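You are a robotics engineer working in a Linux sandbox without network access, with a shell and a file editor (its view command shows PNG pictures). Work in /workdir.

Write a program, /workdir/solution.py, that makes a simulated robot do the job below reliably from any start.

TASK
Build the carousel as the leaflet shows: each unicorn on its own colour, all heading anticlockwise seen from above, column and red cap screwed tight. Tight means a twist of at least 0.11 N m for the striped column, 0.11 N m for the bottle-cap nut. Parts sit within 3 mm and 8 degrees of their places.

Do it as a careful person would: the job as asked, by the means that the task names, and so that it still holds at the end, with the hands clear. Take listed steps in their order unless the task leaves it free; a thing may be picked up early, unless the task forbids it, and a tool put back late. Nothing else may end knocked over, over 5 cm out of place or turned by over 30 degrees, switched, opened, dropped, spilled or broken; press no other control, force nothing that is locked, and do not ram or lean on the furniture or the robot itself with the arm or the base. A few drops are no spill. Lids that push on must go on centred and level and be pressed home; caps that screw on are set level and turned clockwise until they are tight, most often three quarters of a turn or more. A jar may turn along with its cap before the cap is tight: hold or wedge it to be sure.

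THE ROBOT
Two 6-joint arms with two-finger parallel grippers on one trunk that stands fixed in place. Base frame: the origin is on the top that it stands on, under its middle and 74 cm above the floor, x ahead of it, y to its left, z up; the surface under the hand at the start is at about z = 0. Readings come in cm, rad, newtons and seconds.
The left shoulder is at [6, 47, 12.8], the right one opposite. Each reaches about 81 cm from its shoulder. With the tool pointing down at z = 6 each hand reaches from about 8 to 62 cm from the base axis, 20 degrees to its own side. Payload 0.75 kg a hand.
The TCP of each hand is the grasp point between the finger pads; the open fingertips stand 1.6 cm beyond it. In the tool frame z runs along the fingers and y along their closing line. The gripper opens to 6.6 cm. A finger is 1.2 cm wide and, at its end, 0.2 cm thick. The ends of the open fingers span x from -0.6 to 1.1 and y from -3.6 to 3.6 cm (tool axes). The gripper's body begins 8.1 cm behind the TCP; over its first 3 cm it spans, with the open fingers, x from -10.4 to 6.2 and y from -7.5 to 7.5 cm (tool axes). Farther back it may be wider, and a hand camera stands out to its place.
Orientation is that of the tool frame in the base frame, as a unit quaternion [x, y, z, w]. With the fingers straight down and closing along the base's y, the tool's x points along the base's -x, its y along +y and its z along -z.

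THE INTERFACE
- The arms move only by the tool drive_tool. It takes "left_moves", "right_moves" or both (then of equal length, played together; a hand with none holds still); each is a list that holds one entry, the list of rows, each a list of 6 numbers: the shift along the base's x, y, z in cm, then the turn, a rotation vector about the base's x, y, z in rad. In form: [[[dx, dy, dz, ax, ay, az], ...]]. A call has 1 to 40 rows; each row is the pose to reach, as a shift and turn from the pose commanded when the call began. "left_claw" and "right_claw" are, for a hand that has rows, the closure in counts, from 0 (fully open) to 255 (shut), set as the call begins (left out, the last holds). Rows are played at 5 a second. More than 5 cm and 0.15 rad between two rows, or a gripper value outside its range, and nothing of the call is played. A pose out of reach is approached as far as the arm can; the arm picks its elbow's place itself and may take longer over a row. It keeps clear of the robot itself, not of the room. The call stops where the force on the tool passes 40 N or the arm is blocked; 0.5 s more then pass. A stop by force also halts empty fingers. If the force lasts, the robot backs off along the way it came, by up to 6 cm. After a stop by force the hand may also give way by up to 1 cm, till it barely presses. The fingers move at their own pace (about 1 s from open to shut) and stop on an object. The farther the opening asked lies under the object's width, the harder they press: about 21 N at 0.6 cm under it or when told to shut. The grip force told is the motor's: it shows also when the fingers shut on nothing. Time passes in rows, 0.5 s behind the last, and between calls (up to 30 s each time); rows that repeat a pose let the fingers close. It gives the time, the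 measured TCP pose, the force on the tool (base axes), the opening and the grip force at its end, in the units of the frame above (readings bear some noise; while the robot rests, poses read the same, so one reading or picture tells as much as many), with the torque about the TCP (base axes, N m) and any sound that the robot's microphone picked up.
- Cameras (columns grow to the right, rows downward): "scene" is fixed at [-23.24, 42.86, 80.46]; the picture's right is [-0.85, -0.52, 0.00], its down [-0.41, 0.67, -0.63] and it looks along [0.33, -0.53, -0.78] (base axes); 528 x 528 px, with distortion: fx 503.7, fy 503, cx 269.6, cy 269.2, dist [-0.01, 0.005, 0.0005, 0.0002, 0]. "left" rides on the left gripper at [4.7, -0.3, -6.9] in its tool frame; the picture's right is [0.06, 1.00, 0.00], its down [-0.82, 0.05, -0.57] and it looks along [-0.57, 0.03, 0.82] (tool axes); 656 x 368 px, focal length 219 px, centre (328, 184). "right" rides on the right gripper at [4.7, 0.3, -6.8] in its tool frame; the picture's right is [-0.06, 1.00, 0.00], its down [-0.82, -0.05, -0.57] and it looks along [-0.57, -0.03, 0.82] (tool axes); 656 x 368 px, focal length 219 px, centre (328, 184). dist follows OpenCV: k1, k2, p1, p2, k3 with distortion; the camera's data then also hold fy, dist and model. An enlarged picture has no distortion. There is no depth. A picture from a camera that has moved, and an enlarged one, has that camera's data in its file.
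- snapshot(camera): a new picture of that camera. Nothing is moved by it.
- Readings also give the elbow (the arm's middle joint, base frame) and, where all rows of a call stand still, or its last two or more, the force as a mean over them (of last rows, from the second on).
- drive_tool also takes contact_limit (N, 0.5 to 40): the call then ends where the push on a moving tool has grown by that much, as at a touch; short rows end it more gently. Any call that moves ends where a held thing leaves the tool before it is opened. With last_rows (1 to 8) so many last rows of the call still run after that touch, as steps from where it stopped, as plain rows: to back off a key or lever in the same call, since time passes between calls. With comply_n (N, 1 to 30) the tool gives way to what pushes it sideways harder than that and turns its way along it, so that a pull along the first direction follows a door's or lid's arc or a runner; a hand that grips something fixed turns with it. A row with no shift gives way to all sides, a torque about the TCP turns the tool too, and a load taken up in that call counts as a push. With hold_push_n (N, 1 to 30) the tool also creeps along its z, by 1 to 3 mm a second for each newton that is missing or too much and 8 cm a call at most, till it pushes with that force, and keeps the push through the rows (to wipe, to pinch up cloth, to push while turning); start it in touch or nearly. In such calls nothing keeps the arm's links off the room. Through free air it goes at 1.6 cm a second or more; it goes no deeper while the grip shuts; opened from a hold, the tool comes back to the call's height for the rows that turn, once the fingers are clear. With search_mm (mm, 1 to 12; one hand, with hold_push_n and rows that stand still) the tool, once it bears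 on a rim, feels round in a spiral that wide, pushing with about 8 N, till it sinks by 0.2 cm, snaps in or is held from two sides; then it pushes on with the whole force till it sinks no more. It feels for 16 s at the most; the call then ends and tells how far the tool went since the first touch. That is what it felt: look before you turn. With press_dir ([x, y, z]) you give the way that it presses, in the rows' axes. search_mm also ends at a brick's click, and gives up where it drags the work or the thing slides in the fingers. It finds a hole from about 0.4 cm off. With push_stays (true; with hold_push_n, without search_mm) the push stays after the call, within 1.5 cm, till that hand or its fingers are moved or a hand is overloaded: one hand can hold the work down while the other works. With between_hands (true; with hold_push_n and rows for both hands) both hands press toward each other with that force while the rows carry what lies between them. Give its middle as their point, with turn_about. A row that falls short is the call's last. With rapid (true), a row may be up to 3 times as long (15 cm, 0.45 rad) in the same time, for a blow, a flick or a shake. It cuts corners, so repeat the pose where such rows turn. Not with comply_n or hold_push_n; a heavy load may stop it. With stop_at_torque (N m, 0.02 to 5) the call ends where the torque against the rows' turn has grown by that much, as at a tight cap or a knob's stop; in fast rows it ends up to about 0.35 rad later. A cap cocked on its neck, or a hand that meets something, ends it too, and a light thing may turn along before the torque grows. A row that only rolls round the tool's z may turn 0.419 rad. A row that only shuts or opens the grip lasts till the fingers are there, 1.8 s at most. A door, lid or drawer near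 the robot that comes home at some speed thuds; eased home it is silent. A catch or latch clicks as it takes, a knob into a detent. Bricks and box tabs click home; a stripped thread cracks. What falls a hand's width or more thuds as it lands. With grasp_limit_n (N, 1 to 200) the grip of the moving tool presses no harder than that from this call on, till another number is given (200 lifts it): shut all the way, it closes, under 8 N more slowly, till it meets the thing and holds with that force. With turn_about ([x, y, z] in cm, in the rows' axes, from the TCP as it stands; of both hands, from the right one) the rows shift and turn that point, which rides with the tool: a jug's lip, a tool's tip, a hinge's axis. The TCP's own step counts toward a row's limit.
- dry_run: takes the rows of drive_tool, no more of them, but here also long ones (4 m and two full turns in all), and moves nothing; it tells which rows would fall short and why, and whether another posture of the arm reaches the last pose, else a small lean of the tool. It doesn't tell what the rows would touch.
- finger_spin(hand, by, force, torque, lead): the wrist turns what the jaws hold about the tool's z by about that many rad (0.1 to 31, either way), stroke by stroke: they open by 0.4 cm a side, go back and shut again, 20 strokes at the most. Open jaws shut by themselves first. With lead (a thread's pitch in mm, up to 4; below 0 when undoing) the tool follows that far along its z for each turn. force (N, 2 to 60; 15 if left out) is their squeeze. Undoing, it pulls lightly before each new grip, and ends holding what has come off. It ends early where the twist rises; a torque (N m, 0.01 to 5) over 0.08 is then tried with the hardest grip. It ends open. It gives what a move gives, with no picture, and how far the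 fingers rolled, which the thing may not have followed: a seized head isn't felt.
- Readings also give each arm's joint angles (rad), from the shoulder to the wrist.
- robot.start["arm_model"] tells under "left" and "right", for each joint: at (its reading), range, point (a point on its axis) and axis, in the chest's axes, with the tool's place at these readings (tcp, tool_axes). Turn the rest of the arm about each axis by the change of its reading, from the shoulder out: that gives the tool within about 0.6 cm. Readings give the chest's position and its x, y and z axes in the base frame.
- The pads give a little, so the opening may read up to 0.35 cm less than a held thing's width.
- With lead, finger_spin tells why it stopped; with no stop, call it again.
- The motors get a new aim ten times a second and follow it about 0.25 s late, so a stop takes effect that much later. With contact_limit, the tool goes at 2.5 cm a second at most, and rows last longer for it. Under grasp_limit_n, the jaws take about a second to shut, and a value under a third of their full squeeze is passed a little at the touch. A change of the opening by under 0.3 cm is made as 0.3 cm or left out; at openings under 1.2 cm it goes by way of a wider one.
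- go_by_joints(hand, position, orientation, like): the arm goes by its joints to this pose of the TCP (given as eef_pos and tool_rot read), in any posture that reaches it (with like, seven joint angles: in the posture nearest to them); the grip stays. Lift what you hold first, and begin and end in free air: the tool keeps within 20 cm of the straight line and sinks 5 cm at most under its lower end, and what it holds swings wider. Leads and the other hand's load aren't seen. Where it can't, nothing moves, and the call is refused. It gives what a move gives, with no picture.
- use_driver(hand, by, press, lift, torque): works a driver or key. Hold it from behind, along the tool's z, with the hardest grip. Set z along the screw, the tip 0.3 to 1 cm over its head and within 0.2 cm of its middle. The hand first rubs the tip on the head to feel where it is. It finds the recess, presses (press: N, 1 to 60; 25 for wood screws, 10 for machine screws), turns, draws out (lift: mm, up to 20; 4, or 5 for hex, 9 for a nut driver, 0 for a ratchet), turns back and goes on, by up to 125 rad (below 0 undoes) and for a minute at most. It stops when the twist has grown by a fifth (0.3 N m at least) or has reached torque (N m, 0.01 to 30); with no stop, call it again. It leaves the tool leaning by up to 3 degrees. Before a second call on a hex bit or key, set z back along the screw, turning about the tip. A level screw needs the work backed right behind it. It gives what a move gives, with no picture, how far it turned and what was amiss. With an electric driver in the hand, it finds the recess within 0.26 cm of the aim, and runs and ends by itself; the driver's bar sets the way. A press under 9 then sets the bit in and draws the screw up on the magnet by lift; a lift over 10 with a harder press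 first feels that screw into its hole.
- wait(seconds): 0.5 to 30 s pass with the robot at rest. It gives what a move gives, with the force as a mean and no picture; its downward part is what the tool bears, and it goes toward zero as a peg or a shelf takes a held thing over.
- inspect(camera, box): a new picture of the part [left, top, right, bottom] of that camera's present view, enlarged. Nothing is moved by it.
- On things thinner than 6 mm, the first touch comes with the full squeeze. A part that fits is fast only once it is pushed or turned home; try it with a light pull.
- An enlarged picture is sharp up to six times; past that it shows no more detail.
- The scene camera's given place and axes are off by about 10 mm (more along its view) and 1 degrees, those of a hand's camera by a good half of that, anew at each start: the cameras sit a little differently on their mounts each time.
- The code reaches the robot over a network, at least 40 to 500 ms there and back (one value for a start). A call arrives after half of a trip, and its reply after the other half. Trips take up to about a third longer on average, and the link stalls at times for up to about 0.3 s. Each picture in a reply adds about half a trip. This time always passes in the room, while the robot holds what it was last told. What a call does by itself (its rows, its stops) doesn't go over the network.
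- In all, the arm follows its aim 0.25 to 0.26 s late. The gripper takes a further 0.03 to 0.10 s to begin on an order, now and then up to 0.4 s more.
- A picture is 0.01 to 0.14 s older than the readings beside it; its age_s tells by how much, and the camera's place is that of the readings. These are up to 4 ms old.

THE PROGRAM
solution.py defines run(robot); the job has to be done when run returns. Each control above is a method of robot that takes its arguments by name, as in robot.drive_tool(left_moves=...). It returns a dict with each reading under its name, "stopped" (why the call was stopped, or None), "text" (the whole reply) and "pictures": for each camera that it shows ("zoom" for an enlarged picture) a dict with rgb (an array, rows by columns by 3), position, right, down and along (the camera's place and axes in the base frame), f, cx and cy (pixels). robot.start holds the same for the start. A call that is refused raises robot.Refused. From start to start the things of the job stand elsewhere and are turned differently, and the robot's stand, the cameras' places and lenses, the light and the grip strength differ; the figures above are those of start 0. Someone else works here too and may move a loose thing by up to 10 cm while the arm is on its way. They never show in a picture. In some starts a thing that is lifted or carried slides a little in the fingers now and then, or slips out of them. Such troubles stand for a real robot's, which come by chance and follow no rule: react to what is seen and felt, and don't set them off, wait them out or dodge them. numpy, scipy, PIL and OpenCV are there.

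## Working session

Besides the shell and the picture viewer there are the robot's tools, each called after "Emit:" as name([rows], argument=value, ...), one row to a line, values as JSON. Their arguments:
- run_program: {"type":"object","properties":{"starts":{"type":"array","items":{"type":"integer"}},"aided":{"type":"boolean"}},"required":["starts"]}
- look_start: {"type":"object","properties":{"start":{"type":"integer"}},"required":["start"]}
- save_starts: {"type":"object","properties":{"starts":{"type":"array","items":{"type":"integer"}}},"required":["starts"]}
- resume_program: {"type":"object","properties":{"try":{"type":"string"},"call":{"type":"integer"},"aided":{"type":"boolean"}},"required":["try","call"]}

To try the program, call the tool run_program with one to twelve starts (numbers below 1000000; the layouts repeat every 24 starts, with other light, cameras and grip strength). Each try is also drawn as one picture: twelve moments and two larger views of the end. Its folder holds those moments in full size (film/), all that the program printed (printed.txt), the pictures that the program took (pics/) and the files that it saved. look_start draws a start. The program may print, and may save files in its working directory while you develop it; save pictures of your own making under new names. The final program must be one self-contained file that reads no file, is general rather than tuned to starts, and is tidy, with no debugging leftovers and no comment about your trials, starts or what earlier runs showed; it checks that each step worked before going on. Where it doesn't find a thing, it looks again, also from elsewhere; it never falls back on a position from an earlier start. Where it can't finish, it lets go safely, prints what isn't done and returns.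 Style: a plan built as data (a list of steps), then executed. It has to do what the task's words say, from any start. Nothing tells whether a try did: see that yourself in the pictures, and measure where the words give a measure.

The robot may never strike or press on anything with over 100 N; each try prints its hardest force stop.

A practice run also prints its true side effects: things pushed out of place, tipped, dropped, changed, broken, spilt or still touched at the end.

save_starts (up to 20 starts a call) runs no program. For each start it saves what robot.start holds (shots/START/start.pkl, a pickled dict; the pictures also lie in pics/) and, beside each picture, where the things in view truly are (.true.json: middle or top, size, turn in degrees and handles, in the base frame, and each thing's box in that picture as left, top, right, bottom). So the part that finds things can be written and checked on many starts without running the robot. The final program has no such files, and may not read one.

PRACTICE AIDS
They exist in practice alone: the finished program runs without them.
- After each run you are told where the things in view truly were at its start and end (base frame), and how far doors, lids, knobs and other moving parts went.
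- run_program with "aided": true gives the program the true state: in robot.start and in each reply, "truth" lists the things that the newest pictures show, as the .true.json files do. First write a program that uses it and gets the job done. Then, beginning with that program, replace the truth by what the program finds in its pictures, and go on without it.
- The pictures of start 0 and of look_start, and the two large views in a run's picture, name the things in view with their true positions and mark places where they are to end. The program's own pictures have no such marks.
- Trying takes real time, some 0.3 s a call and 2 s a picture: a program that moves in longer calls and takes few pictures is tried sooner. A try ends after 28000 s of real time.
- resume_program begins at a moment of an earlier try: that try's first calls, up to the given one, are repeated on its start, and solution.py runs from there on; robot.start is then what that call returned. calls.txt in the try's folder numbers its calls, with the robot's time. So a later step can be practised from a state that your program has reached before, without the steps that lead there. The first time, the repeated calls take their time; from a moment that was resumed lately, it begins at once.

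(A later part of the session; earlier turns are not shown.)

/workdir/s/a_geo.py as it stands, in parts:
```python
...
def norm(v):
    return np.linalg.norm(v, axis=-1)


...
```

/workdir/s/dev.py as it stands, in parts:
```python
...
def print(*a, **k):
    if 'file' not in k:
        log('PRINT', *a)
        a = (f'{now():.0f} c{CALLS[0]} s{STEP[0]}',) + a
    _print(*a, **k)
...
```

Emit:
run_program(starts=[107,108,109,110,111,112,113,114,115,116,117,118])

```text
start 107: the program ran to its end; ended at 1046 s after 515 calls; force stops 0; side effects: none; picture: runs/058_start107/film.png
truly, at the start (base frame, cm): carousel base middle [18.6, -2.9, 3.8], turned -25.0 degrees; wooden spacer middle [3.7, 16.3, 1.3], turned 130.0 degrees; carousel deck middle [3.0, -24.3, 1.6], turned -92.0 degrees; pink carousel unicorn middle [7.9, 24.0, 4.2], turned -90.0 degrees; yellow carousel unicorn middle [1.9, 24.0, 4.2], turned -90.0 degrees; green carousel unicorn middle [13.9, 24.0, 4.2], turned -90.0 degrees; blue carousel unicorn middle [7.9, 15.0, 4.2], turned -90.0 degrees; purple carousel unicorn middle [13.9, 15.0, 4.2], turned -90.0 degrees; striped canopy middle [22.5, -28.5, 3.0], turned 85.0 degrees; striped column middle [22.0, 15.0, 6.8], turned 90.0 degrees; bottle-cap nut middle [14.9, 31.8, 0.7], turned -66.0 degrees; carousel leaflet middle [44.7, 8.3, 13.3], turned -81.0 degrees; rider board middle [12.5, 19.5, 1.1], turned -90.0 degrees; canopy board middle [13.8, -27.7, 0.3], turned -95.0 degrees
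truly, at the end (base frame, cm): carousel base middle [18.5, -2.9, 3.8], turned -25.0 degrees; carousel deck middle [18.4, -2.8, 5.4], turned 166.0 degrees; pink carousel unicorn middle [19.7, 2.3, 8.3], turned 166.0 degrees; yellow carousel unicorn middle [13.3, 0.0, 8.3], turned -121.0 degrees; blue carousel unicorn middle [20.8, -8.0, 8.3], turned 22.0 degrees; purple carousel unicorn middle [23.8, -2.5, 8.3], turned 94.0 degrees; striped canopy middle [18.4, -2.9, 15.6], turned 143.0 degrees; striped column middle [18.5, -2.9, 12.7], turned 89.0 degrees; bottle-cap nut middle [18.5, -2.9, 18.7], turned 47.0 degrees; canopy board middle [13.8, -27.7, 0.3], turned -95.0 degrees; rider board middle [12.4, 20.2, 1.1], turned -90.0 degrees; carousel leaflet middle [44.7, 8.3, 13.3], turned -81.0 degrees
1046 c515 s15 The carousel is built.
1046 c515 s15 wall 1496 peak MB 169

start 108: the program ran to its end; ended at 1094 s after 486 calls; force stops 0; side effects: none; picture: runs/058_start108/film.png
truly, at the start (base frame, cm): carousel base middle [20.0, -0.4, 3.8], turned -85.0 degrees; wooden spacer middle [2.5, 18.7, 1.3], turned -38.0 degrees; carousel deck middle [6.0, -28.9, 1.6], turned -3.0 degrees; pink carousel unicorn middle [9.7, 25.8, 4.2], turned -86.0 degrees; yellow carousel unicorn middle [3.7, 25.4, 4.2], turned -86.0 degrees; green carousel unicorn middle [15.7, 26.2, 4.2], turned -86.0 degrees; blue carousel unicorn middle [10.3, 16.8, 4.2], turned -86.0 degrees; purple carousel unicorn middle [16.3, 17.2, 4.2], turned -86.0 degrees; striped canopy middle [22.3, -21.5, 3.0], turned 89.0 degrees; striped column middle [24.4, 17.7, 6.8], turned 94.0 degrees; bottle-cap nut middle [19.9, 27.6, 1.3], turned 0.0 degrees; carousel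 leaflet middle [42.6, -3.1, 13.3], turned -90.0 degrees; rider board middle [14.6, 21.6, 1.1], turned -86.0 degrees; canopy board middle [13.5, -21.4, 0.3], turned -91.0 degrees
truly, at the end (base frame, cm): carousel base middle [19.9, -0.3, 3.8], turned -86.0 degrees; carousel deck middle [20.1, -0.3, 5.4], turned 16.0 degrees; pink carousel unicorn middle [21.5, -5.7, 8.3], turned 14.0 degrees; yellow carousel unicorn middle [25.6, -0.5, 8.3], turned 88.0 degrees; purple carousel unicorn middle [15.4, -3.4, 8.3], turned -56.0 degrees; striped canopy middle [19.9, -0.3, 15.6], turned 83.0 degrees; striped column middle [19.9, -0.3, 12.7], turned 92.0 degrees; bottle-cap nut middle [19.9, -0.3, 18.7], turned -166.0 degrees; rider board middle [14.7, 21.9, 1.1], turned -87.0 degrees; canopy board middle [13.5, -21.4, 0.3], turned -91.0 degrees; carousel leaflet middle [42.6, -3.1, 13.3], turned -90.0 degrees
1094 c486 s15 The carousel is built.
1094 c486 s15 wall 1548 peak MB 170

start 109: the program ran to its end; ended at 1280 s after 506 calls; force stops 0; side effects: none; picture: runs/058_start109/film.png
truly, at the start (base frame, cm): carousel base middle [17.5, -1.0, 3.8], turned -107.0 degrees; wooden spacer middle [-1.3, 27.8, 1.1], turned 147.0 degrees; carousel deck middle [0.9, -29.6, 1.6], turned -78.0 degrees; pink carousel unicorn middle [8.7, 24.5, 4.2], turned -92.0 degrees; yellow carousel unicorn middle [2.7, 24.7, 4.2], turned -92.0 degrees; green carousel unicorn middle [14.7, 24.3, 4.2], turned -92.0 degrees; blue carousel unicorn middle [8.4, 15.5, 4.2], turned -92.0 degrees; purple carousel unicorn middle [14.4, 15.3, 4.2], turned -92.0 degrees; striped canopy middle [23.2, -27.5, 3.0], turned -171.0 degrees; striped column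 middle [22.5, 15.0, 6.8], turned 88.0 degrees; bottle-cap nut middle [20.8, 26.9, 1.3], turned -113.0 degrees; carousel leaflet middle [43.4, 4.0, 13.3], turned -91.0 degrees; rider board middle [13.1, 19.8, 1.1], turned -92.0 degrees; canopy board middle [12.5, -23.4, 0.3], turned -85.0 degrees
truly, at the end (base frame, cm): carousel base middle [17.3, -0.6, 3.8], turned -106.0 degrees; carousel deck middle [17.3, -0.6, 5.4], turned -48.0 degrees; pink carousel unicorn middle [13.1, -4.4, 8.3], turned -48.0 degrees; yellow carousel unicorn middle [19.5, -5.4, 8.3], turned 24.0 degrees; green carousel unicorn middle [22.6, 0.1, 8.3], turned 96.0 degrees; blue carousel unicorn middle [18.4, 5.0, 8.3], turned 168.0 degrees; purple carousel unicorn middle [12.4, 2.3, 8.3], turned -119.0 degrees; striped canopy middle [17.3, -0.6, 15.6], turned -167.0 degrees; striped column middle [17.3, -0.6, 12.7], turned 84.0 degrees; bottle-cap nut middle [17.3, -0.6, 18.7], turned 78.0 degrees; canopy board middle [12.5, -23.4, 0.3], turned -85.0 degrees; rider board middle [13.2, 20.8, 1.1], turned -93.0 degrees; carousel leaflet middle [43.4, 4.0, 13.3], turned -91.0 degrees
687 c269 s7 Trouble: the left hand does not get to its place.
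1280 c506 s15 The carousel is built.
1280 c506 s15 wall 1732 peak MB 169

start 110: the program ran to its end; ended at 1127 s after 511 calls; force stops 0; side effects: none; picture: runs/058_start110/film.png
truly, at the start (base frame, cm): carousel base middle [19.8, -4.8, 3.8], turned 116.0 degrees; wooden spacer middle [21.6, 9.9, 1.0], turned 61.0 degrees; carousel deck middle [2.0, -29.0, 1.6], turned 25.0 degrees; pink carousel unicorn middle [7.9, 24.0, 4.2], turned -90.0 degrees; yellow carousel unicorn middle [1.9, 24.0, 4.2], turned -90.0 degrees; green carousel unicorn middle [13.9, 24.0, 4.2], turned -90.0 degrees; blue carousel unicorn middle [7.9, 15.0, 4.2], turned -90.0 degrees; purple carousel unicorn middle [13.9, 15.0, 4.2], turned -90.0 degrees; striped canopy middle [26.4, -33.3, 2.8], turned 174.0 degrees; striped column middle [22.0, 15.0, 6.8], turned 90.0 degrees; bottle-cap nut middle [13.8, 33.3, 0.7], turned -87.0 degrees; carousel leaflet middle [42.8, 0.8, 13.3], turned -89.0 degrees; rider board middle [12.5, 19.5, 1.1], turned -90.0 degrees; canopy board middle [13.5, -25.5, 0.3], turned -90.0 degrees
truly, at the end (base frame, cm): carousel base middle [19.8, -4.4, 3.8], turned 117.0 degrees; carousel deck middle [19.8, -4.3, 5.4], turned 57.0 degrees; pink carousel unicorn middle [24.6, -7.2, 8.3], turned 57.0 degrees; yellow carousel unicorn middle [24.1, -0.8, 8.3], turned 129.0 degrees; green carousel unicorn middle [17.8, 0.6, 8.3], turned -159.0 degrees; blue carousel unicorn middle [14.4, -4.7, 8.3], turned -87.0 degrees; purple carousel unicorn middle [18.5, -9.8, 8.3], turned -15.0 degrees; striped canopy middle [19.8, -4.5, 15.6], turned -70.0 degrees; striped column middle [19.8, -4.4, 12.7], turned 75.0 degrees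; bottle-cap nut middle [19.8, -4.4, 18.7], turned -40.0 degrees; canopy board middle [13.5, -25.5, 0.3], turned -90.0 degrees; rider board middle [12.2, 19.9, 1.1], turned -90.0 degrees; carousel leaflet middle [42.8, 0.8, 13.3], turned -89.0 degrees
858 c375 s11 Trouble: the canopy is not where it was.
1126 c511 s15 The carousel is built.
1126 c511 s15 wall 1528 peak MB 169

start 111: the program ran to its end; ended at 1051 s after 472 calls; force stops 0; side effects: none; picture: runs/058_start111/film.png
truly, at the start (base frame, cm): carousel base middle [16.0, 4.0, 3.8], turned 81.0 degrees; wooden spacer middle [0.6, 18.6, 1.3], turned -73.0 degrees; carousel deck middle [4.3, -27.8, 1.6], turned 158.0 degrees; pink carousel unicorn middle [5.7, 30.4, 4.2], turned -90.0 degrees; yellow carousel unicorn middle [-0.3, 30.5, 4.2], turned -90.0 degrees; green carousel unicorn middle [11.7, 30.4, 4.2], turned -90.0 degrees; blue carousel unicorn middle [5.6, 21.4, 4.2], turned -90.0 degrees; purple carousel unicorn middle [11.6, 21.4, 4.2], turned -90.0 degrees; striped canopy middle [22.5, -18.6, 3.0], turned -84.0 degrees; striped column middle [19.7, 21.3, 6.8], turned 90.0 degrees; bottle-cap nut middle [21.0, 39.0, 0.7], turned 10.0 degrees; coin chute middle [33.0, -64.5, 4.6], turned 180.0 degrees; carousel leaflet middle [45.6, 12.3, 13.3], turned -101.0 degrees; rider board middle [10.3, 25.9, 1.1], turned -90.0 degrees; canopy board middle [14.1, -22.9, 0.3], turned -90.0 degrees; sorter base middle [31.5, -86.0, 5.1], turned -90.0 degrees
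truly, at the end (base frame, cm): carousel base middle [15.9, 4.8, 3.8], turned 83.0 degrees; carousel deck middle [15.8, 4.8, 5.4], turned -148.0 degrees; pink carousel unicorn middle [12.8, 9.2, 8.3], turned -148.0 degrees; yellow carousel unicorn middle [10.2, 3.4, 8.3], turned -76.0 degrees; green carousel unicorn middle [15.5, -0.5, 8.3], turned -4.0 degrees; blue carousel unicorn middle [21.0, 2.7, 8.3], turned 68.0 degrees; purple carousel unicorn middle [19.5, 9.1, 8.3], turned 140.0 degrees; striped canopy middle [15.9, 4.8, 15.6], turned -40.0 degrees; striped column middle [15.9, 4.8, 12.7], turned 86.0 degrees; bottle-cap nut middle [15.9, 4.8, 18.7], turned -164.0 degrees; canopy board middle [14.1, -22.9, 0.3], turned -90.0 degrees; rider board middle [10.3, 26.3, 1.1], turned -90.0 degrees; carousel leaflet middle [45.6, 12.3, 13.3], turned -101.0 degrees
1050 c472 s15 The carousel is built.
1050 c472 s15 wall 1519 peak MB 170

start 112: the program ran to its end; ended at 1068 s after 477 calls; force stops 0; side effects: none; picture: runs/058_start112/film.png
truly, at the start (base frame, cm): carousel base middle [16.2, -2.3, 3.8], turned 173.0 degrees; wooden spacer middle [-1.7, 16.7, 1.3], turned 173.0 degrees; carousel deck middle [3.0, -26.3, 1.6], turned 96.0 degrees; pink carousel unicorn middle [7.7, 25.4, 4.2], turned -96.0 degrees; yellow carousel unicorn middle [1.8, 26.0, 4.2], turned -96.0 degrees; green carousel unicorn middle [13.7, 24.8, 4.2], turned -96.0 degrees; blue carousel unicorn middle [6.8, 16.5, 4.2], turned -96.0 degrees; purple carousel unicorn middle [12.8, 15.9, 4.2], turned -96.0 degrees; striped canopy middle [21.7, -26.1, 3.0], turned -165.0 degrees; striped column middle [20.9, 15.1, 6.8], turned 84.0 degrees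; bottle-cap nut middle [18.5, 26.6, 1.3], turned 70.0 degrees; carousel leaflet middle [44.7, -14.7, 13.3], turned -89.0 degrees; rider board middle [11.9, 20.5, 1.1], turned -96.0 degrees; canopy board middle [12.8, -23.1, 0.3], turned -89.0 degrees
truly, at the end (base frame, cm): carousel base middle [16.1, -2.2, 3.8], turned 173.0 degrees; carousel deck middle [16.3, -2.2, 5.4], turned 5.0 degrees; pink carousel unicorn middle [16.7, -7.8, 8.3], turned 5.0 degrees; yellow carousel unicorn middle [21.6, -3.5, 8.3], turned 77.0 degrees; green carousel unicorn middle [19.0, 2.5, 8.3], turned 149.0 degrees; blue carousel unicorn middle [12.7, 1.8, 8.3], turned -139.0 degrees; purple carousel unicorn middle [10.9, -4.6, 8.3], turned -67.0 degrees; striped canopy middle [16.1, -2.2, 15.6], turned -138.0 degrees; striped column middle [16.1, -2.2, 12.7], turned 84.0 degrees; bottle-cap nut middle [16.1, -2.2, 18.7], turned -91.0 degrees; canopy board middle [12.8, -23.1, 0.3], turned -89.0 degrees; rider board middle [11.9, 20.7, 1.1], turned -96.0 degrees; carousel leaflet middle [44.7, -14.7, 13.3], turned -89.0 degrees
1068 c477 s15 The carousel is built.
1068 c477 s15 wall 1442 peak MB 167

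start 113: the program ran to its end; ended at 1127 s after 513 calls; force stops 0; side effects: none; picture: runs/058_start113/film.png
truly, at the start (base frame, cm): carousel base middle [19.4, -2.9, 3.8], turned -129.0 degrees; wooden spacer middle [17.7, 17.5, 1.3], turned 52.0 degrees; carousel deck middle [6.3, -29.3, 1.6], turned -142.0 degrees; pink carousel unicorn middle [8.1, 23.7, 4.2], turned -89.0 degrees; yellow carousel unicorn middle [2.1, 23.6, 4.2], turned -89.0 degrees; green carousel unicorn middle [14.1, 23.7, 4.2], turned -89.0 degrees; blue carousel unicorn middle [8.2, 14.7, 4.2], turned -89.0 degrees; purple carousel unicorn middle [14.2, 14.7, 4.2], turned -89.0 degrees; striped canopy middle [25.0, -33.8, 2.9], turned -89.0 degrees; striped column middle [22.2, 14.8, 6.8], turned 91.0 degrees; bottle-cap nut middle [18.2, 31.1, 0.7], turned 3.0 degrees; carousel leaflet middle [46.3, -4.6, 13.3], turned -92.0 degrees; rider board middle [12.7, 19.2, 1.1], turned -89.0 degrees; canopy board middle [14.4, -24.9, 0.3], turned -92.0 degrees
truly, at the end (base frame, cm): carousel base middle [19.2, -2.8, 3.8], turned -130.0 degrees; carousel deck middle [19.2, -2.9, 5.4], turned -126.0 degrees; pink carousel unicorn middle [14.7, 0.2, 8.3], turned -126.0 degrees; green carousel unicorn middle [20.9, -7.9, 8.3], turned 18.0 degrees; blue carousel unicorn middle [25.0, -2.6, 8.3], turned 90.0 degrees; purple carousel unicorn middle [21.0, 2.7, 8.3], turned 162.0 degrees; striped canopy middle [19.2, -2.8, 15.6], turned -43.0 degrees; striped column middle [19.2, -2.8, 12.7], turned -4.0 degrees; bottle-cap nut middle [19.2, -2.8, 18.7], turned 158.0 degrees; canopy board middle [14.4, -24.9, 0.3], turned -92.0 degrees; rider board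 middle [12.6, 19.8, 1.1], turned -90.0 degrees; carousel leaflet middle [46.3, -4.6, 13.3], turned -92.0 degrees
805 c363 s10 Trouble: there is no free way for the left hand.
1127 c513 s15 The carousel is built.
1127 c513 s15 wall 1587 peak MB 169

start 114: the program ran to its end; ended at 1179 s after 494 calls; force stops 0; side effects: none; picture: runs/058_start114/film.png
truly, at the start (base frame, cm): carousel base middle [17.9, -0.4, 3.8], turned 178.0 degrees; wooden spacer middle [3.2, 12.2, 1.3], turned -170.0 degrees; carousel deck middle [3.0, -19.5, 1.6], turned -167.0 degrees; pink carousel unicorn middle [6.8, 23.3, 4.2], turned -91.0 degrees; yellow carousel unicorn middle [0.9, 23.5, 4.2], turned -91.0 degrees; green carousel unicorn middle [12.8, 23.2, 4.2], turned -91.0 degrees; blue carousel unicorn middle [6.6, 14.3, 4.2], turned -91.0 degrees; purple carousel unicorn middle [12.6, 14.2, 4.2], turned -91.0 degrees; striped canopy middle [21.1, -25.0, 3.0], turned 91.0 degrees; striped column middle [20.7, 14.0, 6.8], turned 89.0 degrees; bottle-cap nut middle [14.2, 32.5, 0.7], turned 153.0 degrees; carousel leaflet middle [46.8, 2.5, 13.3], turned -75.0 degrees; rider board middle [11.3, 18.7, 1.1], turned -91.0 degrees; canopy board middle [12.3, -25.2, 0.3], turned -89.0 degrees
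truly, at the end (base frame, cm): carousel base middle [18.1, -0.3, 3.8], turned 179.0 degrees; carousel deck middle [18.2, -0.2, 5.4], turned 68.0 degrees; pink carousel unicorn middle [23.6, -2.5, 8.3], turned 68.0 degrees; yellow carousel unicorn middle [21.9, 4.2, 8.3], turned 140.0 degrees; green carousel unicorn middle [15.1, 4.1, 8.3], turned -148.0 degrees; blue carousel unicorn middle [13.0, -1.8, 8.3], turned -76.0 degrees; purple carousel unicorn middle [18.0, -6.1, 8.3], turned -4.0 degrees; striped canopy middle [18.1, -0.3, 15.6], turned 103.0 degrees; striped column middle [18.1, -0.3, 12.7], turned 88.0 degrees; bottle-cap nut middle [18.1, -0.3, 18.7], turned -37.0 degrees; canopy board middle [12.3, -25.2, 0.3], turned -89.0 degrees; rider board middle [11.2, 18.8, 1.1], turned -92.0 degrees; carousel leaflet middle [46.8, 2.5, 13.3], turned -75.0 degrees
1179 c494 s15 The carousel is built.
1179 c494 s15 wall 1603 peak MB 169

start 115: the program ran to its end; ended at 1270 s after 516 calls; force stops 0; side effects: none; picture: runs/058_start115/film.png
truly, at the start (base frame, cm): carousel base middle [16.6, -2.6, 3.8], turned -7.0 degrees; wooden spacer middle [2.5, 18.1, 1.3], turned -129.0 degrees; carousel deck middle [1.5, -28.6, 1.6], turned -144.0 degrees; pink carousel unicorn middle [9.8, 24.4, 4.2], turned -91.0 degrees; yellow carousel unicorn middle [3.8, 24.4, 4.2], turned -91.0 degrees; green carousel unicorn middle [15.8, 24.3, 4.2], turned -91.0 degrees; blue carousel unicorn middle [9.7, 15.4, 4.2], turned -91.0 degrees; purple carousel unicorn middle [15.7, 15.3, 4.2], turned -91.0 degrees; striped canopy middle [23.9, -33.4, 2.9], turned -92.0 degrees; striped column middle [23.8, 15.2, 6.8], turned 89.0 degrees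; bottle-cap nut middle [14.3, 32.0, 0.7], turned 81.0 degrees; carousel leaflet middle [45.7, 3.5, 13.3], turned -86.0 degrees; rider board middle [14.3, 19.8, 1.1], turned -91.0 degrees; canopy board middle [13.2, -26.7, 0.3], turned -90.0 degrees
truly, at the end (base frame, cm): carousel base middle [16.6, -2.6, 3.8], turned -7.0 degrees; carousel deck middle [16.7, -2.7, 5.4], turned -44.0 degrees; yellow carousel unicorn middle [19.4, -7.8, 8.3], turned 28.0 degrees; green carousel unicorn middle [22.4, -1.7, 8.3], turned 100.0 degrees; blue carousel unicorn middle [17.5, 2.8, 8.3], turned 172.0 degrees; purple carousel unicorn middle [11.6, -0.2, 8.3], turned -116.0 degrees; striped canopy middle [16.6, -2.7, 15.6], turned -38.0 degrees; striped column middle [16.6, -2.6, 12.7], turned 73.0 degrees; bottle-cap nut middle [16.6, -2.6, 18.7], turned -97.0 degrees; canopy board middle [13.2, -26.7, 0.3], turned -90.0 degrees; rider board middle [14.4, 20.0, 1.1], turned -91.0 degrees; carousel leaflet middle [45.7, 3.5, 13.3], turned -86.0 degrees
1047 c423 s12 Trouble: the carousel is not where it was.
1270 c516 s15 The carousel is built.
1270 c516 s15 wall 1740 peak MB 171

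start 116: the program ran to its end; ended at 1058 s after 514 calls; force stops 0; side effects: none; picture: runs/058_start116/film.png
truly, at the start (base frame, cm): carousel base middle [18.0, -1.6, 3.8], turned 169.0 degrees; wooden spacer middle [23.5, 16.0, 1.3], turned -106.0 degrees; carousel deck middle [0.5, -24.1, 1.6], turned -176.0 degrees; pink carousel unicorn middle [6.9, 27.1, 4.2], turned -101.0 degrees; yellow carousel unicorn middle [1.0, 28.2, 4.2], turned -101.0 degrees; green carousel unicorn middle [12.8, 26.0, 4.2], turned -101.0 degrees; blue carousel unicorn middle [5.3, 18.3, 4.2], turned -101.0 degrees; purple carousel unicorn middle [11.2, 17.2, 4.2], turned -101.0 degrees; striped canopy middle [19.0, -30.5, 3.0], turned 112.0 degrees; striped column middle [19.1, 15.7, 6.8], turned 79.0 degrees; bottle-cap nut middle [19.0, 27.4, 1.3], turned 63.0 degrees; carousel leaflet middle [46.0, -3.3, 13.3], turned -100.0 degrees; rider board middle [10.6, 21.9, 1.1], turned -101.0 degrees; canopy board middle [12.1, -24.2, 0.3], turned -84.0 degrees
truly, at the end (base frame, cm): carousel base middle [18.0, -1.3, 3.8], turned 171.0 degrees; carousel deck middle [18.1, -1.3, 5.4], turned 78.0 degrees; pink carousel unicorn middle [23.4, -2.5, 8.3], turned 78.0 degrees; green carousel unicorn middle [14.4, 2.8, 8.3], turned -138.0 degrees; blue carousel unicorn middle [13.0, -3.6, 8.3], turned -66.0 degrees; purple carousel unicorn middle [18.6, -6.9, 8.3], turned 6.0 degrees; striped canopy middle [18.0, -1.3, 15.6], turned 119.0 degrees; striped column middle [18.0, -1.3, 12.7], turned 66.0 degrees; bottle-cap nut middle [18.0, -1.3, 18.7], turned -134.0 degrees; canopy board middle [12.1, -24.2, 0.3], turned -84.0 degrees; rider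 board middle [10.7, 22.0, 1.1], turned -101.0 degrees; carousel leaflet middle [46.0, -3.3, 13.3], turned -100.0 degrees
224 c97 s3 Trouble: the deck is not where it was.
1058 c514 s15 The carousel is built.
1058 c514 s15 wall 1450 peak MB 170

start 117: the program ran to its end; ended at 1085 s after 504 calls; force stops 0; side effects: none; picture: runs/058_start117/film.png
truly, at the start (base frame, cm): carousel base middle [16.5, -3.1, 3.8], turned -113.0 degrees; wooden spacer middle [2.5, 20.0, 1.3], turned 81.0 degrees; carousel deck middle [2.4, -27.2, 1.6], turned -158.0 degrees; pink carousel unicorn middle [9.8, 27.9, 4.2], turned -99.0 degrees; yellow carousel unicorn middle [3.8, 28.9, 4.2], turned -99.0 degrees; green carousel unicorn middle [15.7, 27.0, 4.2], turned -99.0 degrees; blue carousel unicorn middle [8.4, 19.0, 4.2], turned -99.0 degrees; purple carousel unicorn middle [14.3, 18.1, 4.2], turned -99.0 degrees; striped canopy middle [23.5, -34.3, 2.8], turned -98.0 degrees; striped column middle [22.3, 16.9, 6.8], turned 81.0 degrees; bottle-cap nut middle [22.1, 28.0, 1.3], turned 106.0 degrees; carousel leaflet middle [43.3, -10.8, 13.3], turned -90.0 degrees; rider board middle [13.6, 22.8, 1.1], turned -99.0 degrees; canopy board middle [12.1, -25.6, 0.3], turned -96.0 degrees
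truly, at the end (base frame, cm): carousel base middle [16.4, -2.7, 3.8], turned -114.0 degrees; carousel deck middle [16.4, -2.8, 5.4], turned -59.0 degrees; pink carousel unicorn middle [11.4, -5.7, 8.3], turned -59.0 degrees; yellow carousel unicorn middle [17.6, -7.9, 8.3], turned 13.0 degrees; green carousel unicorn middle [22.2, -3.2, 8.3], turned 85.0 degrees; blue carousel unicorn middle [18.7, 2.7, 8.3], turned 157.0 degrees; purple carousel unicorn middle [12.0, 1.1, 8.3], turned -131.0 degrees; striped canopy middle [16.4, -2.7, 15.6], turned -69.0 degrees; striped column middle [16.4, -2.7, 12.7], turned 66.0 degrees; bottle-cap nut middle [16.4, -2.7, 18.7], turned -99.0 degrees; rider board middle [13.5, 23.6, 1.1], turned -99.0 degrees; canopy board middle [12.1, -25.6, 0.3], turned -96.0 degrees; carousel leaflet middle [43.3, -10.8, 13.3], turned -90.0 degrees
1085 c504 s15 The carousel is built.
1085 c504 s15 wall 1492 peak MB 169

start 118: the program ran to its end; ended at 1077 s after 523 calls; force stops 0; side effects: none; picture: runs/058_start118/film.png
truly, at the start (base frame, cm): carousel base middle [19.5, -3.7, 3.8], turned -116.0 degrees; wooden spacer middle [21.5, 23.0, 1.3], turned 87.0 degrees; carousel deck middle [2.9, -26.4, 1.6], turned -67.0 degrees; pink carousel unicorn middle [9.7, 26.3, 4.2], turned -85.0 degrees; yellow carousel unicorn middle [3.7, 25.8, 4.2], turned -85.0 degrees; green carousel unicorn middle [15.7, 26.8, 4.2], turned -85.0 degrees; blue carousel unicorn middle [10.4, 17.4, 4.2], turned -85.0 degrees; purple carousel unicorn middle [16.4, 17.8, 4.2], turned -85.0 degrees; striped canopy middle [20.4, -25.5, 3.0], turned 93.0 degrees; striped column middle [24.4, 18.5, 6.8], turned 95.0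 degrees; bottle-cap nut middle [19.1, 27.8, 1.3], turned 91.0 degrees; carousel leaflet middle [44.9, -10.4, 13.3], turned -97.0 degrees; rider board middle [14.6, 22.2, 1.1], turned -85.0 degrees; canopy board middle [11.7, -25.9, 0.3], turned -87.0 degrees
truly, at the end (base frame, cm): carousel base middle [19.8, -3.4, 3.8], turned -119.0 degrees; carousel deck middle [19.8, -3.4, 5.4], turned -142.0 degrees; pink carousel unicorn middle [16.5, 1.1, 8.3], turned -142.0 degrees; yellow carousel unicorn middle [14.7, -5.5, 8.3], turned -71.0 degrees; green carousel unicorn middle [20.1, -9.0, 8.3], turned 2.0 degrees; blue carousel unicorn middle [25.2, -4.9, 8.3], turned 74.0 degrees; purple carousel unicorn middle [22.9, 1.1, 8.3], turned 146.0 degrees; striped canopy middle [19.9, -3.4, 15.6], turned 128.0 degrees; striped column middle [19.8, -3.4, 12.7], turned 92.0 degrees; bottle-cap nut middle [19.8, -3.4, 18.7], turned 161.0 degrees; rider board middle [14.3, 23.1, 1.1], turned -86.0 degrees; canopy board middle [11.7, -26.0, 0.3], turned -87.0 degrees; carousel leaflet middle [44.9, -10.4, 13.3], turned -97.0 degrees
170 c69 s2 Trouble: the spacer is not where it was.
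1077 c523 s15 The carousel is built.
1077 c523 s15 wall 1594 peak MB 169
```

```bash
cd /workdir/runs; ls 058_start107; cat 058_start107/printed.txt; ls /workdir /workdir/w
```

```text
calls.txt
film
film.png
log.txt
pics
printed.txt
shots.pkl
solution.py
stream.pkl
1046 c515 s15 The carousel is built.
1046 c515 s15 wall 1496 peak MB 169
/workdir:
__pycache__
old
pics
runs
s
shots
solution.py
start0
w

/workdir/w:
a.png
b.png
b1.py
b2.py
b3.py
b4.py
bundle.py
c1.py
c2.py
c3.py
c4.py
cal.py
cal011.pkl
ev.py
f1.py
f2.py
fake.py
g1.py
g2.py
g3.py
g4.py
id.py
k1.py
lay.py
lb.py
ld.py
lib0.py
m0.png
m1.png
m2.png
m3.png
mkset.py
mock
mock.py
mock_more.py
mont.py
o1.txt
o3.txt
poses011.pkl
prof.py
rf.py
shapes.py
st.py
stats.py
strokes.py
t.py
t1.py
t1.txt
t10.py
t11.py
t12.py
t13.py
t14.py
t15.py
t16.py
t17.py
t18.py
t19.py
t2.py
t20.py
t21.py
t22.py
t23.py
t3.py
t4.py
t5.py
t6.py
t7.py
t8.py
t9.py
tr.py
v.py
vis.py
vv.py
z.py
```

View /workdir/runs/058_start108/film.png

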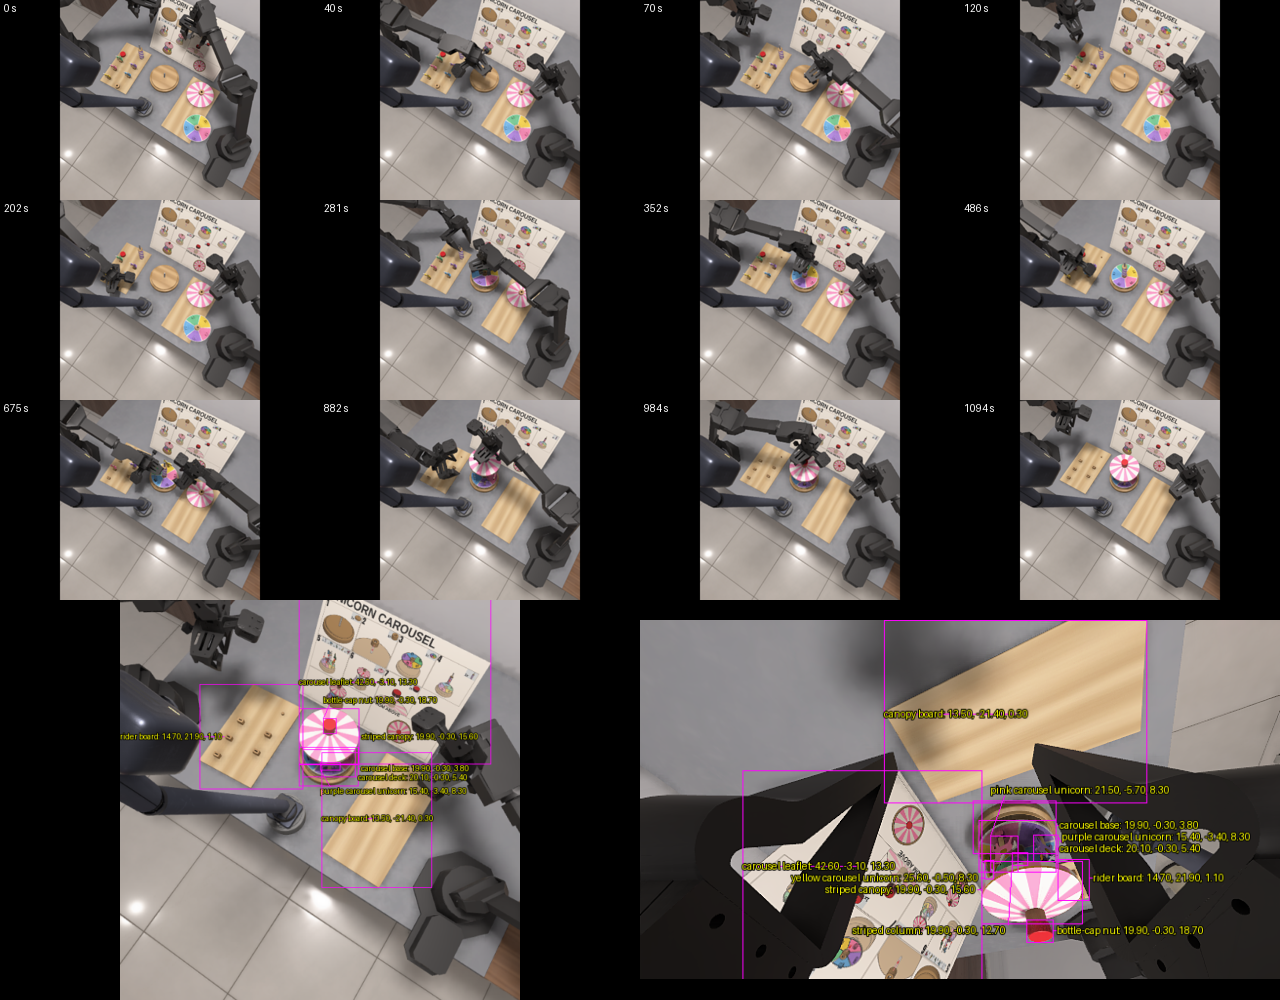

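```bash
cd /workdir/w; cat > e58.py <<'E'
import numpy as np
D={107:((18.5,-2.9),(18.4,-2.8,166),dict(pink=(19.7,2.3,166),yellow=(13.3,0,-121),blue=(20.8,-8,22),purple=(23.8,-2.5,94))),
108:((19.9,-.3),(20.1,-.3,16),dict(pink=(21.5,-5.7,14),yellow=(25.6,-.5,88),purple=(15.4,-3.4,-56))),
109:((17.3,-.6),(17.3,-.6,-48),dict(pink=(13.1,-4.4,-48),yellow=(19.5,-5.4,24),green=(22.6,.1,96),blue=(18.4,5,168),purple=(12.4,2.3,-119))),
110:((19.8,-4.4),(19.8,-4.3,57),dict(pink=(24.6,-7.2,57),yellow=(24.1,-.8,129),green=(17.8,.6,-159),blue=(14.4,-4.7,-87),purple=(18.5,-9.8,-15))),
111:((15.9,4.8),(15.8,4.8,-148),dict(pink=(12.8,9.2,-148),yellow=(10.2,3.4,-76),green=(15.5,-.5,-4),blue=(21,2.7,68),purple=(19.5,9.1,140))),
112:((16.1,-2.2),(16.3,-2.2,5),dict(pink=(16.7,-7.8,5),yellow=(21.6,-3.5,77),green=(19,2.5,149),blue=(12.7,1.8,-139),purple=(10.9,-4.6,-67))),
113:((19.2,-2.8),(19.2,-2.9,-126),dict(pink=(14.7,.2,-126),green=(20.9,-7.9,18),blue=(25,-2.6,90),purple=(21,2.7,162))),
114:((18.1,-.3),(18.2,-.2,68),dict(pink=(23.6,-2.5,68),yellow=(21.9,4.2,140),green=(15.1,4.1,-148),blue=(13,-1.8,-76),purple=(18,-6.1,-4))),
115:((16.6,-2.6),(16.7,-2.7,-44),dict(yellow=(19.4,-7.8,28),green=(22.4,-1.7,100),blue=(17.5,2.8,172),purple=(11.6,-.2,-116))),
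116:((18,-1.3),(18.1,-1.3,78),dict(pink=(23.4,-2.5,78),green=(14.4,2.8,-138),blue=(13,-3.6,-66),purple=(18.6,-6.9,6))),
117:((16.4,-2.7),(16.4,-2.8,-59),dict(pink=(11.4,-5.7,-59),yellow=(17.6,-7.9,13),green=(22.2,-3.2,85),blue=(18.7,2.7,157),purple=(12,1.1,-131))),
118:((19.8,-3.4),(19.8,-3.4,-142),dict(pink=(16.5,1.1,-142),yellow=(14.7,-5.5,-71),green=(20.1,-9,2),blue=(25.2,-4.9,74),purple=(22.9,1.1,146)))}
C=['pink','yellow','green','blue','purple']; A=[]
for k,(b,d,U) in D.items():
    s=f'{k} deck off {np.round(np.subtract(d[:2],b),1)} '
    for c,u in U.items():
        a=np.radians(d[2]-90+72*C.index(c)); r=np.array([np.cos(a),np.sin(a)]); t=np.array([-r[1],r[0]])
        e=np.array(u[:2])-d[:2]-5.6*r; A.append((e@r,e@t))
        s+=f' {c[:2]} {e@r:+.2f} {e@t:+.2f} |'
    print(s)
A=np.array(A); print(A.mean(0),A.std(0),np.sort(np.linalg.norm(A,axis=1)).round(2))
E
python e58.py; python - <<'E'
import pickle,json,glob
f=glob.glob('/workdir/shots/0/**/*.true.json',recursive=True); print(f[:3]); print(open(f[0]).read()[:2500])
E
```

```text
107 deck off [-0.1  0.1]  pi -0.34 -0.03 | ye +0.21 +0.33 | bl +0.12 +0.28 | pu -0.19 -0.08 |
108 deck off [0.2 0. ]  pi -0.02 -0.14 | ye -0.10 -0.01 | pu +0.03 -0.06 |
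109 deck off [0. 0.]  pi +0.06 +0.01 | ye -0.32 +0.06 | gr -0.26 +0.14 | bl +0.11 +0.09 | pu +0.09 -0.06 |
110 deck off [0.  0.1]  pi +0.01 +0.18 | ye -0.06 +0.01 | gr -0.31 +0.11 | bl -0.19 +0.12 | pu +0.05 +0.17 |
111 deck off [-0.1  0. ]  pi -0.28 +0.21 | ye +0.17 +0.00 | gr -0.29 +0.07 | bl +0.01 +0.00 | pu +0.07 -0.07 |
112 deck off [0.2 0. ]  pi +0.01 -0.09 | ye -0.14 -0.07 | gr -0.18 +0.11 | bl -0.22 +0.09 | pu +0.31 +0.10 |
113 deck off [ 0.  -0.1]  pi -0.14 +0.14 | gr -0.32 +0.07 | bl +0.20 +0.30 | pu +0.28 +0.02 |
114 deck off [0.1 0.1]  pi +0.27 -0.11 | ye +0.15 -0.01 | gr -0.31 +0.35 | bl -0.17 +0.29 | pu +0.30 +0.21 |
115 deck off [ 0.1 -0.1]  ye +0.17 -0.01 | gr +0.19 -0.00 | bl -0.04 -0.03 | pu +0.08 -0.01 |
116 deck off [0.1 0. ]  pi -0.17 -0.07 | gr -0.08 +0.01 | bl -0.01 +0.03 | pu +0.02 -0.09 |
117 deck off [ 0.  -0.1]  pi +0.18 -0.09 | ye -0.36 +0.02 | gr +0.21 +0.11 | bl +0.36 +0.03 | pu +0.28 -0.06 |
118 deck off [0. 0.]  pi -0.02 -0.17 | ye -0.09 +0.23 | gr +0.01 +0.10 | bl +0.00 +0.05 | pu -0.14 -0.05 |
[-0.01425847  0.05063043] [0.1938591  0.12283115] [0.01 0.03 0.05 0.05 0.06 0.07 0.07 0.08 0.08 0.09 0.09 0.1  0.1  0.1
 0.11 0.14 0.14 0.15 0.15 0.16 0.17 0.17 0.17 0.17 0.18 0.18 0.19 0.19
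 0.2  0.21 0.21 0.22 0.24 0.24 0.25 0.28 0.29 0.29 0.29 0.3  0.3  0.32
 0.33 0.33 0.33 0.34 0.34 0.35 0.36 0.36 0.36 0.37 0.39 0.47]
['/workdir/shots/0/pics/000_scene.true.json', '/workdir/shots/0/pics/000_right.true.json', '/workdir/shots/0/pics/000_left.true.json']
{"time_s": 0.0, "things": [{"name": "carousel base", "centre": [17.3, -3.3, 3.8], "size": [16.0, 16.0, 7.6], "yaw": 42.0, "tilt": 0, "foot_top_z": [0.0, 7.6], "box": [176, 257, 258, 327]}, {"name": "wooden spacer", "centre": [-1.3, 25.5, 1.2], "size": [2.6, 2.6, 1.4], "yaw": 87.0, "tilt": 24, "foot_top_z": [0.0, 2.3], "box": [201, 459, 219, 478]}, {"name": "carousel deck", "centre": [4.5, -29.4, 1.6], "size": [13.8, 13.9, 2.0], "yaw": 94.0, "tilt": 0, "foot_top_z": [0.6, 2.6], "box": [303, 208, 368, 257]}, {"name": "pink carousel unicorn", "centre": [8.5, 24.2, 4.2], "size": [4.8, 0.4, 7.1], "yaw": -95.0, "tilt": 1, "foot_top_z": [0.6, 7.7], "box": [149, 402, 172, 437]}, {"name": "yellow carousel unicorn", "centre": [2.5, 24.7, 4.2], "size": [4.8, 0.4, 7.1], "yaw": -95.0, "tilt": 1, "foot_top_z": [0.6, 7.7], "box": [178, 424, 201, 459]}, {"name": "green carousel unicorn", "centre": [14.5, 23.7, 4.2], "size": [4.8, 0.4, 7.1], "yaw": -95.0, "tilt": 1, "foot_top_z": [0.6, 7.7], "box": [121, 382, 144, 415]}, {"name": "blue carousel unicorn", "centre": [7.8, 15.2, 4.2], "size": [4.8, 0.4, 7.1], "yaw": -95.0, "tilt": 1, "foot_top_z": [0.6, 7.7], "box": [188, 360, 208, 393]}, {"name": "purple carousel unicorn", "centre": [13.7, 14.8, 4.2], "size": [4.8, 0.4, 7.1], "yaw": -95.0, "tilt": 1, "foot_top_z": [0.6, 7.7], "box": [161, 341, 182, 374]}, {"name": "striped canopy", "centre": [21.7, -31.0, 3.0], "size": [14.4, 14.4, 4.8], "yaw": -88.0, "tilt": 0, "foot_top_z": [0.6, 5.4], "box": [239, 177, 302, 224]}, {"name":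 "striped column", "centre": [21.8, 14.1, 6.8], "size": [2.5, 2.5, 12.4], "yaw": 85.0, "tilt": 0, "foot_top_z": [0.6, 13.0], "box": [124, 307, 149, 354]}, {"name": "bottle-cap nut", "centre": [21.6, 26.8, 1.3], "size": [3.0, 3.0, 1.4], "yaw": 143.0, "tilt": 0, "foot_top_z": [0.6, 2.1], "box": [82, 393, 103, 413]}, {"name": "carousel leaflet", "centre": [46.6, -3.6, 13.3], "size": [42.0, 19.3, 26.5], "yaw": -101.0, "tilt": 0, "foot_top_z": [0.0, 26.5], "box": [10, 90, 208, 322]}, {"name": "canopy board", "centre": [12.0, -25.9, 0.3], "size": [17.0, 33.0, 0.6], "yaw": -91.0, "tilt": 0, "foot_top_z": [0.0, 0.6], "box": [213, 200, 383, 290]}, {"name": "rider board", "centre": [12.7, 19.4, 1.1], "size": [17.0, 28.0, 2.1], "yaw": -95.0, "tilt": 0, "foot_top_z": [0.0, 2.1], "box": [70, 321, 260, 488]}]}
```

```bash
cd /workdir/w; cat >> e58.py <<'E'
print('about the axis')
offs=[]
for k,(b,d,U) in D.items():
    a=np.radians(d[2]); e=np.subtract(d[:2],b); offs.append((e@[np.cos(a),np.sin(a)],e@[-np.sin(a),np.cos(a)]))
o=np.mean(offs,0); print('deck middle off axis',o); A=[]
for k,(b,d,U) in D.items():
    a=np.radians(d[2]); ax=(np.array(b)+d[:2]-np.array([[np.cos(a),-np.sin(a)],[np.sin(a),np.cos(a)]])@o)/2
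    yaw=d[2]+np.mean([0]+[(u[2]-72*C.index(c)-d[2]+180)%360-180 for c,u in U.items()])*0
    s=f'{k} '
    for c,u in U.items():
        a=np.radians(yaw-90+72*C.index(c)); r=np.array([np.cos(a),np.sin(a)]); t=np.array([-r[1],r[0]])
        e=np.array(u[:2])-ax-5.6*r; A.append((e@r,e@t))
        s+=f' {c[:2]} {e@r:+.2f} {e@t:+.2f} |'
    print(s)
A=np.array(A); print(A.mean(0),A.std(0),np.sort(np.linalg.norm(A,axis=1)).round(2)); print(np.sort(A[:,0]).round(2)); print(np.sort(A[:,1]).round(2))
E
python e58.py | sed -n '/about/,$p'; grep -h "fit_seated" ../runs/058_start114/log.txt
```

```text
about the axis
deck middle off axis [ 0.09503111 -0.02434916]
107  pi -0.29 +0.08 | ye +0.33 +0.32 | bl +0.02 +0.22 | pu -0.28 +0.00 |
108  pi +0.02 +0.00 | ye +0.05 -0.00 | pu -0.09 +0.02 |
109  pi +0.08 +0.06 | ye -0.27 +0.06 | gr -0.24 +0.10 | bl +0.07 +0.06 | pu +0.05 -0.04 |
110  pi -0.01 +0.27 | ye +0.02 +0.06 | gr -0.24 +0.05 | bl -0.23 +0.04 | pu -0.04 +0.18 |
111  pi -0.24 +0.30 | ye +0.27 -0.01 | gr -0.27 -0.03 | bl -0.08 -0.05 | pu -0.00 -0.01 |
112  pi +0.03 +0.06 | ye +0.00 -0.05 | gr -0.11 -0.02 | bl -0.32 -0.01 | pu +0.18 +0.16 |
113  pi -0.15 +0.23 | gr -0.25 +0.01 | bl +0.16 +0.22 | pu +0.19 +0.03 |
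114  pi +0.31 +0.00 | ye +0.27 -0.01 | gr -0.28 +0.24 | bl -0.27 +0.23 | pu +0.20 +0.28 |
115  ye +0.29 +0.01 | gr +0.25 -0.11 | bl -0.12 -0.11 | pu -0.03 +0.04 |
116  pi -0.11 -0.01 | gr -0.09 -0.08 | bl -0.09 +0.02 | pu -0.01 -0.01 |
117  pi +0.22 +0.00 | ye -0.26 +0.01 | gr +0.24 +0.01 | bl +0.28 -0.02 | pu +0.21 +0.01 |
118  pi -0.01 -0.12 | ye -0.04 +0.23 | gr +0.03 +0.06 | bl -0.03 +0.02 | pu -0.18 -0.03 |
[-0.01658526  0.05483195] [0.18759523 0.10963693] [0.01 0.02 0.02 0.04 0.05 0.05 0.05 0.06 0.06 0.06 0.07 0.09 0.09 0.09
 0.1  0.1  0.11 0.11 0.12 0.12 0.17 0.18 0.19 0.2  0.21 0.22 0.22 0.23
 0.24 0.24 0.24 0.25 0.25 0.26 0.26 0.27 0.27 0.27 0.27 0.27 0.27 0.27
 0.28 0.28 0.28 0.29 0.3  0.31 0.32 0.35 0.35 0.36 0.39 0.45]
[-0.32 -0.29 -0.28 -0.28 -0.27 -0.27 -0.27 -0.26 -0.25 -0.24 -0.24 -0.24
 -0.23 -0.18 -0.15 -0.12 -0.11 -0.11 -0.09 -0.09 -0.09 -0.08 -0.04 -0.04
 -0.03 -0.03 -0.01 -0.01 -0.01 -0.    0.    0.02  0.02  0.02  0.03  0.03
  0.05  0.05  0.07  0.08  0.16  0.18  0.19  0.2   0.21  0.22  0.24  0.25
  0.27  0.27  0.28  0.29  0.31  0.33]
[-0.12 -0.11 -0.11 -0.08 -0.05 -0.05 -0.04 -0.03 -0.03 -0.02 -0.02 -0.01
 -0.01 -0.01 -0.01 -0.01 -0.01 -0.    0.    0.    0.    0.    0.01  0.01
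  0.01  0.01  0.01  0.02  0.02  0.02  0.03  0.04  0.04  0.05  0.06  0.06
  0.06  0.06  0.06  0.06  0.08  0.1   0.16  0.18  0.22  0.22  0.23  0.23
  0.23  0.24  0.27  0.28  0.3   0.32]
250 c94 fit_seated 0.77 [-0.01, 0.03, -0.03] [0.3, -0.3, 0.0]
306 c120 fit_seated 0.94 [0.05, 0.07, -0.06] [-0.1, -0.1, -0.1]
508 c206 fit_seated 0.92 [-0.06, -0.01, 0.07] [1.2, -0.2, 0.0]
580 c239 fit_seated 0.83 [-0.02, 0.0, 0.03] [-1.8, 3.9, 0.3]
656 c270 fit_seated 0.83 [-0.04, 0.01, 0.04] [-1.0, 4.3, -0.9]
725 c297 fit_seated 0.95 [-0.01, 0.01, 0.08] [-3.9, 0.1, 0.7]
792 c324 fit_seated 0.85 [-0.02, 0.02, 0.04] [4.1, 2.0, 0.1]
883 c360 fit_seated 0.88 [-0.0, 0.0, 0.03] [0.6, -0.6, -0.4]
950 c388 fit_seated 0.82 [-0.01, 0.01, 0.12] [-0.1, 0.1, -0.0]
1016 c419 fit_seated 0.84 [0.01, -0.03, 0.02] [2.1, 0.8, 0.0]
1175 c493 fit_seated 0.86 [-0.01, 0.02, 0.02] [-1.1, -1.1, -0.0]
```

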